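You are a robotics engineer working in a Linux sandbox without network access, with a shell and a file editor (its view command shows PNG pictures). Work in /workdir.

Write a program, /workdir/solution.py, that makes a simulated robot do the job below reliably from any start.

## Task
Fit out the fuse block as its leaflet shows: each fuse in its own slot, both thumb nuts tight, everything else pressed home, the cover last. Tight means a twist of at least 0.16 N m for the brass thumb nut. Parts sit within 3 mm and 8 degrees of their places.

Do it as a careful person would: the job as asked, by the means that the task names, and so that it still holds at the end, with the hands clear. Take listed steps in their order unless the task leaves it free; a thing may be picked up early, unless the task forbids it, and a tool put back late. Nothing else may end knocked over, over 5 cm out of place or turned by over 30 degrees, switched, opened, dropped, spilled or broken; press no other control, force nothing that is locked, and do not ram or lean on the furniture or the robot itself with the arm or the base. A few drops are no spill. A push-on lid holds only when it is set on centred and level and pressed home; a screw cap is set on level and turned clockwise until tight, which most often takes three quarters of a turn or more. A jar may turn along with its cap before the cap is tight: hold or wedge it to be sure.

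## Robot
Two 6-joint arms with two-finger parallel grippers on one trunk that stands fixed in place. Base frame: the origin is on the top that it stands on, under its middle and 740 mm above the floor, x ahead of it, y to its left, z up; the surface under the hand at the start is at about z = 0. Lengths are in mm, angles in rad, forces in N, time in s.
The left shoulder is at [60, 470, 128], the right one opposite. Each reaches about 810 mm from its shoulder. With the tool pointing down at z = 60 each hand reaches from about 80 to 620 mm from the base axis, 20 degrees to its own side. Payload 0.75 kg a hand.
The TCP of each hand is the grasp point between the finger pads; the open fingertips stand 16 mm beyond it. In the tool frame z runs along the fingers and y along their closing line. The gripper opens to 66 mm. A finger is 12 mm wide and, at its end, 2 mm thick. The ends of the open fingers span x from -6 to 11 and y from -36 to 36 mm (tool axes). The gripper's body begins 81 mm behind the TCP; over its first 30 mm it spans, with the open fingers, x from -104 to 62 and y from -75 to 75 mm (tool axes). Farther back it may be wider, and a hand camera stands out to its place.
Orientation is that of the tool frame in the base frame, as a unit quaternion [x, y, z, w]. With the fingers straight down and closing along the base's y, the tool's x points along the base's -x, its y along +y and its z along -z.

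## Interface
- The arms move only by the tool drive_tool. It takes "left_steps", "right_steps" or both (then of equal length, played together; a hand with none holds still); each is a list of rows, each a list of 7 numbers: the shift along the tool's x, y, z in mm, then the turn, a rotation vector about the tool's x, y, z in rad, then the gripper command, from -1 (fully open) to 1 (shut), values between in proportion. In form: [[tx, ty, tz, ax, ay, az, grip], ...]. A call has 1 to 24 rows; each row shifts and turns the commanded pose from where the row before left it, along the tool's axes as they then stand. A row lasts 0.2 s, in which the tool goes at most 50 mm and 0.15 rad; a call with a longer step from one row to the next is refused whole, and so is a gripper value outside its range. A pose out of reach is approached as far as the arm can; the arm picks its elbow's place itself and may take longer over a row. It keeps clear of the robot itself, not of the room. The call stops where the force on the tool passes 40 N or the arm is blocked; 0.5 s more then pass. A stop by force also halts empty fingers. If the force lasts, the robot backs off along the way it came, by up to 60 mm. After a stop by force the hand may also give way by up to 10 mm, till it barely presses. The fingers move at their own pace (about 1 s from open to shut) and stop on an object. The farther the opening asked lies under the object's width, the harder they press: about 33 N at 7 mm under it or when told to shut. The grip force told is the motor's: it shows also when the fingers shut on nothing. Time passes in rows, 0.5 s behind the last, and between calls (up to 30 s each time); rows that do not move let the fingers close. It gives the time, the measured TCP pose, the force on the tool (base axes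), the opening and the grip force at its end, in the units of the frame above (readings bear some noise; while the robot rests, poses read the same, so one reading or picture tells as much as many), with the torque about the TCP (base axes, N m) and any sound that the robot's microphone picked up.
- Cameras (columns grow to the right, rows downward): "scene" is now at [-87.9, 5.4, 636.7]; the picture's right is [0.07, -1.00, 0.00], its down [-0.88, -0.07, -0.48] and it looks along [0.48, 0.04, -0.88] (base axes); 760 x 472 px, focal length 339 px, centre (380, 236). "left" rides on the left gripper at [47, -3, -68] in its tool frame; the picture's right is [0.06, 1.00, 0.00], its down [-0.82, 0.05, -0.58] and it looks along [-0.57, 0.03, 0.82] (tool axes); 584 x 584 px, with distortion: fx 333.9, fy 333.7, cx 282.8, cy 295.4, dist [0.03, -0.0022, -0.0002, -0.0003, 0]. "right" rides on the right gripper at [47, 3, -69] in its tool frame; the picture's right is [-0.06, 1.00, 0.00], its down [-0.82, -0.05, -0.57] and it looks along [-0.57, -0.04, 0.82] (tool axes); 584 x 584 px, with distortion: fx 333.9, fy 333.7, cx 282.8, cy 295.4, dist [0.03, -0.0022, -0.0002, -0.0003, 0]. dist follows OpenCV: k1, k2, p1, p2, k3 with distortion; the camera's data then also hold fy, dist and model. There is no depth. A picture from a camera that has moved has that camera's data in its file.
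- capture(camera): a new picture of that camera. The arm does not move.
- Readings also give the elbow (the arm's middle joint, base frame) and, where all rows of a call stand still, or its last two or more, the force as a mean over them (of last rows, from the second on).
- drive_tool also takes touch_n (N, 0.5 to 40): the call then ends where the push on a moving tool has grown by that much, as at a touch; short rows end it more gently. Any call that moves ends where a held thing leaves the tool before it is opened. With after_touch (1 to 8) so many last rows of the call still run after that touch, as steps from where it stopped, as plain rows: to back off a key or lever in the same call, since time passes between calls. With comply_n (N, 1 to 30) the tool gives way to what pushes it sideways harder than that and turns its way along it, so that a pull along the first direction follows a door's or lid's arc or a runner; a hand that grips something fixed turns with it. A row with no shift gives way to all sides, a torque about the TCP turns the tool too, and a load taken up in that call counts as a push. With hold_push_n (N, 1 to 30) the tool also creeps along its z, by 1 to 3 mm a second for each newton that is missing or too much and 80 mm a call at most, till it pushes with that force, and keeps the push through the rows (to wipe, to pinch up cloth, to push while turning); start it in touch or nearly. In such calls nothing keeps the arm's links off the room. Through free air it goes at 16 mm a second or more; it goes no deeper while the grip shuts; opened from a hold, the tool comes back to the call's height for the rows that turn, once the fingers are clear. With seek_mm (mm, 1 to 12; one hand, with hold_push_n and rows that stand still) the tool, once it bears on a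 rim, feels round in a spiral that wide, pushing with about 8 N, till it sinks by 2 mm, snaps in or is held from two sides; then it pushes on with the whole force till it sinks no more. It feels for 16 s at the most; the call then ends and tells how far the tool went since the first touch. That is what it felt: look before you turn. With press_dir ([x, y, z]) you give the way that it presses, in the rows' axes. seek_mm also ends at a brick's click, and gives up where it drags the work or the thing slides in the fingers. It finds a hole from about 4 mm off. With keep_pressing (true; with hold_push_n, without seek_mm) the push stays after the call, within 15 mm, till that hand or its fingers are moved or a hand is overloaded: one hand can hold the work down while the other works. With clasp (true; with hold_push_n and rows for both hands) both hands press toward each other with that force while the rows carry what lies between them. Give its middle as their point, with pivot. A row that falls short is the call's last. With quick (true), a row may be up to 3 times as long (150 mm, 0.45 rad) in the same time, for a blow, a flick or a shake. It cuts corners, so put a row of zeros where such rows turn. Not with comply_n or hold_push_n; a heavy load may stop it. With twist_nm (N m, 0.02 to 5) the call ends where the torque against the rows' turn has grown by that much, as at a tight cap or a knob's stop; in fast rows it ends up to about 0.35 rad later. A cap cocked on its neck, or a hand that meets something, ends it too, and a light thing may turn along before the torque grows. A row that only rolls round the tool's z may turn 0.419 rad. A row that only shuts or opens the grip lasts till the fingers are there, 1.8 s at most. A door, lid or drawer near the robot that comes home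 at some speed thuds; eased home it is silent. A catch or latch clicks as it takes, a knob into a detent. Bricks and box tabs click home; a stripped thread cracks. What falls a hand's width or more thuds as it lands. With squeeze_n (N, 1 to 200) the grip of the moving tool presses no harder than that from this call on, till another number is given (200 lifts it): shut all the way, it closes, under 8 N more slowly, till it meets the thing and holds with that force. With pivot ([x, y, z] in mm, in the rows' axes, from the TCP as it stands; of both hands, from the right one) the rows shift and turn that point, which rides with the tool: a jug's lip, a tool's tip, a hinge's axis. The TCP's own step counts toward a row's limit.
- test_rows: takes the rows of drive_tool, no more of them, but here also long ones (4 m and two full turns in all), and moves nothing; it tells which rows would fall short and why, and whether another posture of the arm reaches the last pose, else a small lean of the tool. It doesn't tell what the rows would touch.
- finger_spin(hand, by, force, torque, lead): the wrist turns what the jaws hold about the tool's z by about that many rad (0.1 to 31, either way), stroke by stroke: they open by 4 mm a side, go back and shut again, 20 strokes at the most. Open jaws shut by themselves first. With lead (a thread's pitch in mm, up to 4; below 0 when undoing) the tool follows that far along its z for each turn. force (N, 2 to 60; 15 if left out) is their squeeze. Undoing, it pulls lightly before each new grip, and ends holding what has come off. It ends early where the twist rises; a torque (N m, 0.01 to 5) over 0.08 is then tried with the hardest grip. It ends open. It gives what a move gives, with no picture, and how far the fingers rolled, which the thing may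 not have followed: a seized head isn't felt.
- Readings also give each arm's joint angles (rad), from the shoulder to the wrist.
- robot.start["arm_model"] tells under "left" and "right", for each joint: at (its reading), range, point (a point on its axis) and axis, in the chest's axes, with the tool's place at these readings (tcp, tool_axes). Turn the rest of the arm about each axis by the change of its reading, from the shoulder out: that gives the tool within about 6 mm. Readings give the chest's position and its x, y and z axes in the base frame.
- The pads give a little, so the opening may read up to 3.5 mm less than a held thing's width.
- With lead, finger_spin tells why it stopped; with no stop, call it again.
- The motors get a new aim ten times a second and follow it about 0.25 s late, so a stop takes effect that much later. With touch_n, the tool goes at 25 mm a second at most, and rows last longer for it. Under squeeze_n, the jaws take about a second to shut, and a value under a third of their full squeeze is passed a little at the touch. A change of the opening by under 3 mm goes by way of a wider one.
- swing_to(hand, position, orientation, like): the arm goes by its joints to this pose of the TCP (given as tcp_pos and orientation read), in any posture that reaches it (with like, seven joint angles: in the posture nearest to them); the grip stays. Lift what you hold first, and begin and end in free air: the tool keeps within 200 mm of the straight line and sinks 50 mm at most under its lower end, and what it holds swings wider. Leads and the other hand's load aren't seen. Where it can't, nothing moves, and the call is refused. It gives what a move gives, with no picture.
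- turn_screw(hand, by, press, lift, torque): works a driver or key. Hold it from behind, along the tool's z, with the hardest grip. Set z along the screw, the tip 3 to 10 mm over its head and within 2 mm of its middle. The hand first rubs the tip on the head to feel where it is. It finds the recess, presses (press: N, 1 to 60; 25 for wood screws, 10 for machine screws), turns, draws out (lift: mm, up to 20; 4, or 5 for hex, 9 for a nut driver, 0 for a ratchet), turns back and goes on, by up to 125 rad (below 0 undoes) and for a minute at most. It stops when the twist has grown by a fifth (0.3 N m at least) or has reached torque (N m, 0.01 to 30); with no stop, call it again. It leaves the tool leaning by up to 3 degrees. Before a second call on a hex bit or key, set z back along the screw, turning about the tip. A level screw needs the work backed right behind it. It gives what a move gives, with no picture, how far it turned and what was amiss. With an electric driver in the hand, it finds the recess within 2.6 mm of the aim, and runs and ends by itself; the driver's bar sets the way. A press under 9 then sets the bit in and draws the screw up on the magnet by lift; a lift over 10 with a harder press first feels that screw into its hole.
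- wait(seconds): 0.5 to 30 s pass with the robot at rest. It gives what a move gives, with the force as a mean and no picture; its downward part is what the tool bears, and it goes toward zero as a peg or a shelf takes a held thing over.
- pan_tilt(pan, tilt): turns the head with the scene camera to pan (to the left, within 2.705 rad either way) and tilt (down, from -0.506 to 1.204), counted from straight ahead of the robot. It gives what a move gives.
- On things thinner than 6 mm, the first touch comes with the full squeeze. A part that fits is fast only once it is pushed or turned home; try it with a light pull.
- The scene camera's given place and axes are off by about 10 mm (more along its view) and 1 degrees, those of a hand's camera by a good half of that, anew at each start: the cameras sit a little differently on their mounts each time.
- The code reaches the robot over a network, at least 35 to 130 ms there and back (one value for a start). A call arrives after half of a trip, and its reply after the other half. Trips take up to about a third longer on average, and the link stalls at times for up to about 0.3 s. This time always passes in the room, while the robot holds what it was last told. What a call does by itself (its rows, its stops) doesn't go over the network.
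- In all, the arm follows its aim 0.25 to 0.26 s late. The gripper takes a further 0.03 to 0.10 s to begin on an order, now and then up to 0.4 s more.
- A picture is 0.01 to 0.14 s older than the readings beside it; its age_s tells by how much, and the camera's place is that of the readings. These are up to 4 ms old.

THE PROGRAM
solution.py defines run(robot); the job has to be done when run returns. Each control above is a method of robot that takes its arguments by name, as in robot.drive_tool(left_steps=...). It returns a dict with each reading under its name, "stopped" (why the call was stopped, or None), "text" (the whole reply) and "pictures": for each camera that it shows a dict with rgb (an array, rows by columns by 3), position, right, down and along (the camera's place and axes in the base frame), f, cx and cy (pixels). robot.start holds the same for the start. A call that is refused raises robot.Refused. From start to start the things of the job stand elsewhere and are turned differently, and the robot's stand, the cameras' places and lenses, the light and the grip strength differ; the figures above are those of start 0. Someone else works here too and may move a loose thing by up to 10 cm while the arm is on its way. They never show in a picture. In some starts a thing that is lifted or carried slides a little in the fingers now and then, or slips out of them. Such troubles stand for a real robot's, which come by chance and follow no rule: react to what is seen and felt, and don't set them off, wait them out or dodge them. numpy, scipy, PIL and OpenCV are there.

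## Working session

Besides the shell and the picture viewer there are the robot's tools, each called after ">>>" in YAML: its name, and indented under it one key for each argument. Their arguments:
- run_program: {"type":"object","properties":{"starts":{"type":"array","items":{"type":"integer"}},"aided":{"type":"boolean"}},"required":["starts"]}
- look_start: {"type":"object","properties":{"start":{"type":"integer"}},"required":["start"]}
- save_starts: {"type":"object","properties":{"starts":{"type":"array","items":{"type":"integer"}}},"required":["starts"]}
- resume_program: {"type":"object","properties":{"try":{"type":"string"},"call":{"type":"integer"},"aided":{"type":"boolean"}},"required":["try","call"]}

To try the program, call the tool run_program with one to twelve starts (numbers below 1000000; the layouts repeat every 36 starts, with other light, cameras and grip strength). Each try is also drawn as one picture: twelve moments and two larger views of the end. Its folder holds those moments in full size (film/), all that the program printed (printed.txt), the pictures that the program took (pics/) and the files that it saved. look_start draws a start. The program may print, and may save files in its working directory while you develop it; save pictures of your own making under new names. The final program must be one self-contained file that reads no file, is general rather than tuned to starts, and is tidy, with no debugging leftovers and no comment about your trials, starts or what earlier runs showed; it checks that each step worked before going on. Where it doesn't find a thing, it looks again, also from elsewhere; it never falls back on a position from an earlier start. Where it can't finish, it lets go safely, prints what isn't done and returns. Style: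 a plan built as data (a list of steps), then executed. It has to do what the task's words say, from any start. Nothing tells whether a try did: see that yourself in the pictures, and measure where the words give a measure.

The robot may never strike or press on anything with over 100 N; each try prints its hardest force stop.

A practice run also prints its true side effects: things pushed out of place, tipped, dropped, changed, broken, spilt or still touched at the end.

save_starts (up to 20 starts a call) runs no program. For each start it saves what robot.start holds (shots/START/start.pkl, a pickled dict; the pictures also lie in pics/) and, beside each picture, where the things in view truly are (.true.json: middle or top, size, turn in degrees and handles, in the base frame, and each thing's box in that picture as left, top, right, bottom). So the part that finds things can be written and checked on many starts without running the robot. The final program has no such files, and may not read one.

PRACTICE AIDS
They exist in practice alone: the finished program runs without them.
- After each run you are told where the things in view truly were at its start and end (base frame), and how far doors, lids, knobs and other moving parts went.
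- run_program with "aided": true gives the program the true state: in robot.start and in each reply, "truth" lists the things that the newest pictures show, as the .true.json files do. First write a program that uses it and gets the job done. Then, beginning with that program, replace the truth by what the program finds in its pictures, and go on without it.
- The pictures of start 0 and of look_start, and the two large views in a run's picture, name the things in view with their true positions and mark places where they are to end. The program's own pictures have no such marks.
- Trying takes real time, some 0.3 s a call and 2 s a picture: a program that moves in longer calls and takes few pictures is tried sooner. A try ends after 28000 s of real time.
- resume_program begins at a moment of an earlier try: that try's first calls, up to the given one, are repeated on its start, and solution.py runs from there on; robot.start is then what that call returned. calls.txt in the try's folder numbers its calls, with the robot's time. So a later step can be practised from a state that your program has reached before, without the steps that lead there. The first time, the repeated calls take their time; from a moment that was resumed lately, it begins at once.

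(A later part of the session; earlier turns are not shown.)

```bash
cat /tmp/o0 /tmp/o1; cat /tmp/bash_jobs.1000/6aab65caabd7/stderr; ps aux --sort=-%cpu | head -4; free -m
```

```text
('blue fuse', 'blue fuse') 0.83/0.57/0.62z2 0.84/0.53/0.61z-1 0.83/0.52/0.60z1
('cover', 'clear cover') 0.84/0.74/0.75z-1 0.83/0.75/0.77z0 0.81/0.61/0.64z-1 0.79/0.61/0.63z-0
('flasher', 'black relay') 0.29/0.42/0.44! 0.26/0.42/0.47! 0.25/0.42/0.50 0.09/0.41/0.44 0.18/0.43/0.48 0.15/0.40/0.44! 0.16/0.41/0.45 0.37/0.29/0.39!
('flasher', 'silver flasher can') 0.77/0.37/0.41z2 0.64/0.46/0.56z5 0.86/0.34/0.36z2 0.86/0.35/0.39!z1
('flasher', 'white fuse') 0.22/0.20/0.26! 0.23/0.16/0.18! 0.19/0.16/0.20
('green fuse', 'green fuse') 0.85/0.63/0.71z0 0.85/0.65/0.70z2 0.86/0.65/0.67z2 0.86/0.68/0.73z-0
('main fuse strip', 'main fuse strip') 0.83/0.57/0.58z0 0.82/0.55/0.56z-0 0.83/0.58/0.58z-0 0.84/0.51/0.53z-1
('orange fuse', 'main fuse strip') 0.34/0.24/0.30! 0.36/0.25/0.31! 0.36/0.26/0.35 none
('orange fuse', 'orange fuse') 0.85/0.65/0.66z0 0.85/0.72/0.70z0 0.83/0.67/0.71z-0
('red fuse', 'red fuse') 0.84/0.69/0.73z0 0.83/0.72/0.75z2 0.86/0.70/0.73z1
('red fuse', 'red stud boot') 0.87/0.31/0.42 0.86/0.31/0.44! 0.87/0.32/0.43 0.87/0.32/0.44! 0.87/0.32/0.44! 0.87/0.35/0.45! 0.87/0.31/0.42 0.87/0.30/0.42!
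('relay', 'black relay') 0.68/0.41/0.51z-1 0.69/0.44/0.52z2 0.68/0.44/0.52z0 0.41/0.36/0.50z2 0.77/0.48/0.54z3 0.61/0.44/0.57!z0 0.78/0.34/0.56!z2 none
('relay', 'clear cover') 0.43/0.23/0.30 none 0.09/0.22/0.24! 0.44/0.26/0.35
('relay', 'silver flasher can') 0.57/0.23/0.28! 0.37/0.20/0.27! 0.76/0.19/0.26! 0.72/0.17/0.24!
('relay', 'white fuse') 0.29/0.16/0.24! 0.31/0.16/0.22 0.30/0.14/0.25
('stud boot', 'red fuse') 0.78/0.40/0.63! 0.82/0.40/0.63! 0.85/0.41/0.68!
('stud boot', 'red stud boot') 0.87/0.75/0.84!z2 0.87/0.75/0.84!z2 0.87/0.78/0.80z2 0.82/0.77/0.81z0 0.86/0.75/0.82!z1 0.87/0.73/0.86!z1 0.87/0.74/0.78z1 0.87/0.72/0.87!z1
('thumb nut', 'brass thumb nut') 0.85/0.69/0.70z4 0.83/0.58/0.65z3 0.73/0.62/0.65z3 0.75/0.63/0.66z2 0.78/0.65/0.69z2 0.86/0.66/0.71z2 0.85/0.60/0.68z3 0.85/0.59/0.65z3
('thumb nut', 'orange fuse') none none none
('thumb nut', 'yellow fuse') 0.52/0.26/0.46! 0.52/0.28/0.49!
('white fuse', 'black relay') 0.09/0.31/0.40! 0.07/0.29/0.38! 0.07/0.30/0.41! 0.09/0.34/0.38! 0.11/0.30/0.40! none 0.08/0.32/0.38! none
('white fuse', 'silver flasher can') 0.19/0.15/0.23! 0.24/0.20/0.29! 0.07/0.19/0.26! 0.08/0.20/0.26!
('white fuse', 'white fuse') 0.65/0.60/0.66z-1 0.77/0.66/0.68z2 0.81/0.49/0.57z-1
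('yellow fuse', 'brass thumb nut') 0.58/0.37/0.41! 0.48/0.33/0.40! 0.45/0.36/0.38! 0.52/0.36/0.43! 0.52/0.36/0.40! 0.47/0.34/0.41! 0.48/0.31/0.41 0.49/0.32/0.41
('yellow fuse', 'yellow fuse') 0.86/0.68/0.71z0 0.85/0.68/0.72!z0
('blue fuse', 'blue fuse') 0.85/0.53/0.58z-0 0.84/0.53/0.57z-1 0.85/0.55/0.60z-0 0.85/0.55/0.62z-1 0.85/0.58/0.59z0
('cover', 'clear cover') 0.81/0.67/0.67z0 0.83/0.71/0.73z0 0.83/0.67/0.70z-1 0.85/0.73/0.74z1 0.82/0.72/0.71z-2 0.78/0.64/0.62z-2
('flasher', 'black relay') 0.14/0.43/0.47! 0.17/0.44/0.47! 0.18/0.43/0.46 none 0.29/0.41/0.46! 0.14/0.39/0.44 0.22/0.43/0.46 0.24/0.42/0.46 0.30/0.42/0.45 0.18/0.37/0.47! 0.47/0.47/0.49! 0.18/0.42/0.48!
('flasher', 'silver flasher can') 0.81/0.41/0.44z1 0.82/0.35/0.42z2 0.86/0.35/0.41!z2 0.81/0.36/0.40!z2 0.83/0.37/0.43z2 0.73/0.37/0.41z2
('flasher', 'white fuse') 0.23/0.17/0.22 0.22/0.16/0.19! 0.18/0.19/0.21! 0.18/0.19/0.24! 0.20/0.31/0.42!
('green fuse', 'green fuse') 0.85/0.67/0.69z-1 0.85/0.58/0.62z0 0.86/0.53/0.62z-0 0.84/0.67/0.72!z-0 0.80/0.62/0.66z1
('main fuse strip', 'main fuse strip') 0.79/0.59/0.62z-1 0.83/0.57/0.61z-1 0.83/0.56/0.57z-0 0.81/0.56/0.59z-1 0.83/0.63/0.65z1 0.83/0.52/0.54z-2
('orange fuse', 'main fuse strip') 0.29/0.25/0.34! 0.34/0.23/0.28! 0.27/0.29/0.33 0.22/0.24/0.32! 0.35/0.28/0.30 0.39/0.26/0.32!
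('orange fuse', 'orange fuse') 0.86/0.62/0.68z1 0.85/0.70/0.73z1 0.82/0.66/0.65z1 0.84/0.67/0.74z-1 0.86/0.70/0.74z1
('red fuse', 'red fuse') 0.86/0.73/0.75z0 0.84/0.74/0.76z1 0.86/0.69/0.70z0
('red fuse', 'red stud boot') 0.87/0.31/0.43! 0.87/0.32/0.44! 0.87/0.31/0.46 0.86/0.32/0.43! 0.87/0.35/0.45 0.87/0.34/0.46! 0.87/0.32/0.42! 0.87/0.31/0.42 0.86/0.32/0.43! 0.87/0.35/0.47! 0.87/0.34/0.43! 0.86/0.31/0.43!
('relay', 'black relay') 0.78/0.42/0.63z4 0.76/0.37/0.68!z2 0.75/0.36/0.74z4 none 0.69/0.33/0.61z-1 0.66/0.37/0.68z3 0.76/0.39/0.59z5 0.68/0.43/0.51z-1 0.68/0.35/0.46!z3 0.76/0.42/0.68z2 0.71/0.45/0.60z2 0.77/0.49/0.51z4
('relay', 'clear cover') none none 0.07/0.19/0.28! none 0.10/0.22/0.27! none
('relay', 'silver flasher can') 0.77/0.25/0.29! 0.76/0.23/0.27! 0.72/0.18/0.26! 0.72/0.20/0.25! 0.76/0.21/0.26! 0.59/0.23/0.28
('relay', 'white fuse') 0.33/0.14/0.26 0.30/0.15/0.20! 0.29/0.14/0.15 0.28/0.14/0.22! 0.24/0.32/0.36!
('stud boot', 'red fuse') 0.80/0.40/0.67! 0.81/0.39/0.62! 0.79/0.46/0.64!
('stud boot', 'red stud boot') 0.86/0.76/0.89!z0 0.86/0.78/0.86!z2 0.87/0.71/0.74z1 0.85/0.74/0.77z2 0.86/0.80/0.85!z1 0.85/0.80/0.87!z1 0.87/0.73/0.83!z2 0.87/0.77/0.84!z2 0.86/0.74/0.77z2 0.85/0.79/0.82z2 0.87/0.65/0.80!z1 0.84/0.76/0.79z1
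('thumb nut', 'brass thumb nut') 0.81/0.65/0.71z3 0.82/0.65/0.70z4 0.85/0.62/0.65z3 0.74/0.58/0.62z3 0.83/0.62/0.66z3 0.85/0.62/0.67z4 0.86/0.65/0.69z4 0.84/0.69/0.75z3 0.84/0.57/0.68z3 0.83/0.63/0.69z3 0.81/0.56/0.62z2 0.81/0.54/0.62z2
('thumb nut', 'orange fuse') none none none none none
('thumb nut', 'yellow fuse') 0.54/0.29/0.42! 0.51/0.25/0.42! 0.53/0.28/0.45! 0.54/0.29/0.40! 0.52/0.28/0.43!
('white fuse', 'black relay') 0.07/0.34/0.41! 0.05/0.32/0.40! 0.12/0.32/0.39! none 0.08/0.28/0.37! none 0.05/0.32/0.35! none none 0.09/0.29/0.38! 0.15/0.31/0.41! none
('white fuse', 'silver flasher can') 0.23/0.17/0.25 0.39/0.21/0.24! 0.13/0.22/0.25! none 0.11/0.19/0.28 0.43/0.18/0.22!
('white fuse', 'white fuse') 0.81/0.61/0.64z1 0.82/0.57/0.62z1 0.83/0.56/0.60z0 0.82/0.59/0.61z1 0.81/0.58/0.65z1
('yellow fuse', 'brass thumb nut') 0.43/0.35/0.40 0.39/0.35/0.40! 0.42/0.29/0.37! 0.55/0.34/0.42! 0.49/0.34/0.41! 0.47/0.32/0.40! 0.45/0.32/0.42 0.56/0.35/0.43! 0.48/0.32/0.41! 0.48/0.33/0.41! 0.44/0.31/0.36! 0.47/0.31/0.37
('yellow fuse', 'yellow fuse') 0.86/0.69/0.75z1 0.85/0.65/0.69z1 0.83/0.70/0.71z1 0.85/0.69/0.70z1 0.85/0.73/0.78z1
USER       PID %CPU %MEM    VSZ   RSS TTY      STAT START   TIME COMMAND
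root         1  0.2  0.3  65524 13424 ?        S<Ll 18:18   0:43 /process_api --firecracker-init --addr 0.0.0.0:2024 --max-ws-buffer-size 32768 --block-local-connections --log-vsock-port 5002 --control-vsock-port 5001 --listen-vsock-port 2024 --tcp-readiness-only --auth-required
root      3578  0.1  0.0      0     0 ?        I    20:55   0:15 [kdamond.0]
               total        used        free      shared  buff/cache   available
Mem:            3987         279        3795          13          72        3707
Swap:              0           0           0
```

```bash
cd /workdir; ls; ls src dev; cat build.sh; wc -l src/*.py
```

```text
build.sh
dev
mont.py
pics
runs
shots
solution.py
src
src_old
start0
view
dev:
__pycache__
a1.py
a10.py
a11.py
a2.py
a3.py
a4.py
a5.py
a6.py
a7.py
a8.py
a9.py
b1.py
b2.py
b3.py
b4.py
b5.py
b6.py
b7.py
b8.py
blk.py
c1.py
c2.py
c3.py
c4.py
c5.py
c6.py
c7.py
d1.py
d2.py
d3.py
d4.py
d5.py
d6.py
ex.py
fb.py
fb_old.py
layouts.py
lib.py
mounts.pkl
obs.pkl
obs2.pkl
off.py
plot.py
t1.py
t2.py
t3.py
t4.py

src:
p1_base.py
p2_arm.py
p3_vision.py
p4_shapes.py
p5_room.py
p6_parts.py
p7_search.py
#!/bin/bash
cd /workdir; python3 - <<'PY'
import glob
open('/workdir/dev/fb.py','w').write('\n\n'.join(open(f).read() for f in sorted(glob.glob('/workdir/src/p*.py'))))
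PY
   81 src/p1_base.py
  176 src/p2_arm.py
  305 src/p3_vision.py
  121 src/p4_shapes.py
  134 src/p5_room.py
   62 src/p6_parts.py
   55 src/p7_search.py
  934 total
```

```bash
cd /workdir; cat src/p1_base.py src/p2_arm.py
```

```text
"""Fit out the fuse block: strip, thumb nuts, boots, fuses, relays, flasher, cover.

Lengths are in mm and angles in rad. A pose is a 4 x 4 matrix, in the base frame unless its name says otherwise.
"""
from dataclasses import dataclass, field
from functools import cached_property
from itertools import product

import cv2
import numpy as np
from scipy.spatial.transform import Rotation

cv2.setNumThreads(1)
PI = np.pi
DEG = PI / 180


class Setback(Exception):
    """A step did not work out; the message says what was seen or felt."""


# ---------------------------------------------------------------- poses

def shift(x=0.0, y=0.0, z=0.0):
    pose = np.eye(4)
    pose[:3, 3] = x, y, z
    return pose


def turn(x=0.0, y=0.0, z=0.0):
    pose = np.eye(4)
    pose[:3, :3] = cv2.Rodrigues(np.array([x, y, z], float))[0]
    return pose


def inv(pose):
    out = np.eye(4)
    out[:3, :3] = pose[:3, :3].T
    out[:3, 3] = -pose[:3, 3] @ pose[:3, :3]
    return out


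def apply(pose, points):
    return np.asarray(points, float) @ pose[:3, :3].T + pose[:3, 3]


def rotvec(pose):
    return Rotation.from_matrix(pose[:3, :3]).as_rotvec()


def nudge(pose, step):
    """The pose shifted by step[:3] and turned about its own origin by step[3:], both along the outer axes."""
    out = turn(*step[3:]) @ pose
    out[:3, 3] = pose[:3, 3] + step[:3]
    return out


def gap(start, end):
    """The step for which nudge(start, step) is end."""
    return np.r_[end[:3, 3] - start[:3, 3], rotvec(end[:3, :3] @ start[:3, :3].T)]


def heading(pose):
    return np.arctan2(pose[1, 0], pose[0, 0])


def wrap(angle, period=2 * PI):
    return (angle + period / 2) % period - period / 2


def norm(vectors):
    return np.sqrt(np.einsum("...i,...i", vectors, vectors))


def jacobian(function, x, step=1e-2):
    value = function(x)
    return value, np.array([function(x + step * unit) - value for unit in np.eye(len(x))]).T / step


DOWN = turn(y=PI)
LEVER = np.array([1, 1, 1, 200, 200, 200.0])   # weighs shifts against turns
# ---------------------------------------------------------------- arm

MOVING_JOINTS = [0, 1, 3, 4, 5, 6]
UPPER_ARM = np.array([59.55, 0, 300.0])
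FOREARM = 300.0
HAND_LENGTH = 199.7
FULL_OPENING = 66.0
STIFFNESS = np.array([43, 265, 227, 10, 37, 10.4]) * 1000   # of the joints, N mm a rad


class Chain:
    """Kinematics of one arm: waist, shoulder, elbow and a spherical wrist."""

    def __init__(self, model, chest):
        self.shoulder = np.array(model["point"][1]) + chest
        self.sense = np.sign(model["axis"][0][2])
        self.limits = np.array(model["range"])[MOVING_JOINTS]

    def frames(self, q):
        """The frames of waist, shoulder, elbow, forearm roll, wrist, hand roll and TCP."""
        steps = (shift(*self.shoulder) @ turn(z=self.sense * q[0]), turn(y=q[1]), shift(*UPPER_ARM) @ turn(y=q[2]),
                 shift(z=FOREARM) @ turn(z=self.sense * q[3]), turn(y=q[4]), turn(z=self.sense * q[5]),
                 shift(z=HAND_LENGTH))
        frames = [steps[0]]
        for step in steps[1:]:
            frames.append(frames[-1] @ step)
        return frames

    def pose(self, q):
        return self.frames(q)[-1]

    def jacobian(self, q):
        frames = self.frames(q)
        axes = np.array([f[:3, 2] * self.sense if j in (0, 3, 5) else f[:3, 1] for j, f in enumerate(frames[:6])])
        levers = frames[6][:3, 3] - np.array([f[:3, 3] for f in frames[:6]])
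        return np.vstack([np.cross(axes, levers).T, axes.T])

    def solve(self, pose):
        """Joint angles for the pose, with the elbow up and the wrist bent down; None if out of reach."""
        wrist = apply(pose, [0, 0, -HAND_LENGTH]) - self.shoulder
        upper, span = norm(UPPER_ARM), norm(wrist)
        if not 150 < span < upper + FOREARM - 10:
            return None
        azimuth = np.arctan2(wrist[1], wrist[0])
        slope = np.arctan2(norm(wrist[:2]), wrist[2])
        shoulder = (slope - np.arccos((upper ** 2 + span ** 2 - FOREARM ** 2) / (2 * upper * span))
                    - np.arctan2(UPPER_ARM[0], UPPER_ARM[2]))
        forearm = slope + np.arccos((FOREARM ** 2 + span ** 2 - upper ** 2) / (2 * FOREARM * span))
        rest = (turn(z=azimuth) @ turn(y=forearm)).T @ pose
        return np.array([self.sense * azimuth, shoulder, forearm - shoulder, self.sense * np.arctan2(rest[1, 2], rest[0, 2]),
                         np.arccos(np.clip(rest[2, 2], -1, 1)), self.sense * np.arctan2(rest[2, 1], -rest[2, 0])])


class Arm:
    """One arm with its hand camera. q holds the motors' readings; the true joints lie at q + offsets."""

    def __init__(self, robot, side):
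        self.robot, self.side = robot, side
        start = robot.start
        self.chain = Chain(start["arm_model"][side], np.array([0, 0, round(start["chest position"][2])]))
        self.offsets = np.zeros(6)
        self.lag = np.zeros(6)   # aim minus reading, for each joint
        self.bias = np.zeros(6)   # what the lag has been beyond the expected
        self.grip = -1.0
        self.read(start)
        self.given_mount = inv(self.chain.pose(self.q)) @ given_pose(start["pictures"][side])
        self.mount = self.given_mount
        self.table_colour = None   # as this hand's camera sees it

    def read(self, reply):
        read_pose = shift(*reply[self.side + "_tcp_pos"])
        read_pose[:3, :3] = Rotation.from_quat(reply[self.side + "_orientation"]).as_matrix()
        q = np.array(reply[self.side + "_joint angles"])[MOVING_JOINTS]
        weights = np.array([15, 15, 15, 1500, 1500, 1500])   # the pose's reading refines the joints' coarser ones
        matrix = np.vstack([self.chain.jacobian(q) * weights[:, None], 1000 * np.eye(6)])
        wanted = np.r_[gap(self.chain.pose(q), read_pose) * weights, np.zeros(6)]
        self.q = q + np.linalg.lstsq(matrix, wanted, rcond=None)[0]
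        self.opening = reply[self.side + "_opening"]
        self.force = np.array(reply[self.side + "_contact_force"])
        self.reply = reply

    def pose(self, q=None):
        return self.chain.pose((self.q if q is None else q) + self.offsets)

    def solve(self, pose):
        """The readings at which the hand has the pose; None if it is out of reach or beyond a joint's range."""
        q = self.chain.solve(pose)
        return None if q is None or self.leeway(q - self.offsets) < 0.03 else q - self.offsets

    def leeway(self, q):
        """How far the posture is from the joints' limits and from a straight wrist."""
        return min(np.min(q - self.chain.limits[:, 0]), np.min(self.chain.limits[:, 1] - q), q[4] - 0.1)

    def look(self):
        return View(self.robot.capture(camera=self.side)["pictures"][self.side], self, self.q)

    def rows(self, aims):
        """Rows that lead the commanded pose through the given joint aims."""
        rows, last = [], self.q + self.lag
        for aim in aims:
            if len(rows) and np.abs(aim - last).max() < 1e-6:
                continue
            for count in range(1, 60):
                poses = [self.chain.pose(last + (aim - last) * i / count) for i in range(count + 1)]
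                steps = [inv(a) @ b for a, b in zip(poses, poses[1:])]
                if all(norm(s[:3, 3]) < 45 and norm(rotvec(s)) < 0.145 for s in steps):
                    break
            rows += [[*map(float, s[:3, 3]), *map(float, rotvec(s)), self.grip] for s in steps]
            last = aim
        return rows

    def drive(self, aims, rest=0, **options):
        """Plays the aims, then rests for some rows. Gives the reason for a stop, or None."""
        rows = self.rows(aims) + [[0.0] * 6 + [self.grip]] * rest
        aim = aims[-1] if len(aims) else self.q + self.lag
        for first in range(0, len(rows), 24):
            reply = self.robot.drive_tool(**{self.side + "_steps": rows[first:first + 24]}, **options)
            self.read(reply)
            if reply["stopped"]:
                self.lag = np.zeros(6)
                return reply["stopped"]
        self.lag = aim - self.q
        return None

    def set_opening(self, opening, **options):
        self.grip = float(np.clip(1 - 2 * opening / FULL_OPENING, -1, 1))
        return self.drive([], rest=1, **options)

    def expected_lag(self, q, direction):
        """How far each joint trails its aim: by its sag, and by its friction in the direction of travel."""
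        reach = norm((self.chain.frames(q)[4][:3, 3] - self.chain.shoulder)[:2])
        sag = np.array([0, -0.047 * reach, -10.5, 0, 0, 0])
        friction = np.array([4.5, 0.028 * reach, 9.0, 2.5, 2.0, 4.0])
        return (sag + friction * direction) / 1000 + self.bias

    def swing(self, q):
        """Goes to the joint angles by the joints, which also makes the commanded pose known."""
        self.bias = np.zeros(6)
        aim = q + self.expected_lag(q, 0)
        pose = self.chain.pose(aim)
        self.read(self.robot.swing_to(hand=self.side, position=pose[:3, 3].tolist(),
                                      orientation=Rotation.from_matrix(pose[:3, :3]).as_quat().tolist(),
                                      like=np.insert(aim, 2, 0).tolist()))
        self.lag = aim - self.q

    def ease(self, goal, speed=25.0, learn=True, **options):
        """One steady move to the joint angles, leading each joint by its lag."""
        before, way = self.q, goal - self.q
        direction = np.sign(way) * (np.abs(way) > [0.001, 0.0015, 0.002, 0.002, 0.002, 0.004])
        lead = self.expected_lag(goal, direction)
        count = int(np.clip(norm(gap(self.pose(), self.pose(goal)) * LEVER) / (0.2 * speed) + 1.5, 1, 20))
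        stop = self.drive([before + lead + way * i / count for i in range(count + 1)], **options)
        if learn and not stop:
            self.bias += 0.5 * np.abs(direction) * np.clip(goal - self.q, -0.01, 0.01)
        return stop

    def settle(self, pose, tolerance=0.7, tries=6):
        """Eases to the pose till the TCP lies within the tolerance."""
        goal = self.solve(pose, self.q)
        for _ in range(tries):
            self.ease(goal)
            if norm((self.pose() - pose)[:3, 3] * [1, 1, 0.5]) < tolerance:
                break

    def press(self, force):
        """Bears down where the tool stands, beyond the joints' friction."""
        load = self.chain.jacobian(self.q)[2] * -force / STIFFNESS
        return self.drive([self.q + load + self.expected_lag(self.q, np.array([0, 1, 0, 0, 0, 0]) * (force > 0))], rest=1)

    def follow(self, path, rest=1):
        """Travels through the postures."""
        stop = self.drive([q + self.expected_lag(q, 0) for q in path], rest)
        if stop:
            raise Setback(f"the {self.side} arm was stopped on its way: {stop}")
        if norm(gap(self.pose(), self.pose(path[-1])) * LEVER) > 20:
            self.swing(path[-1])
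```

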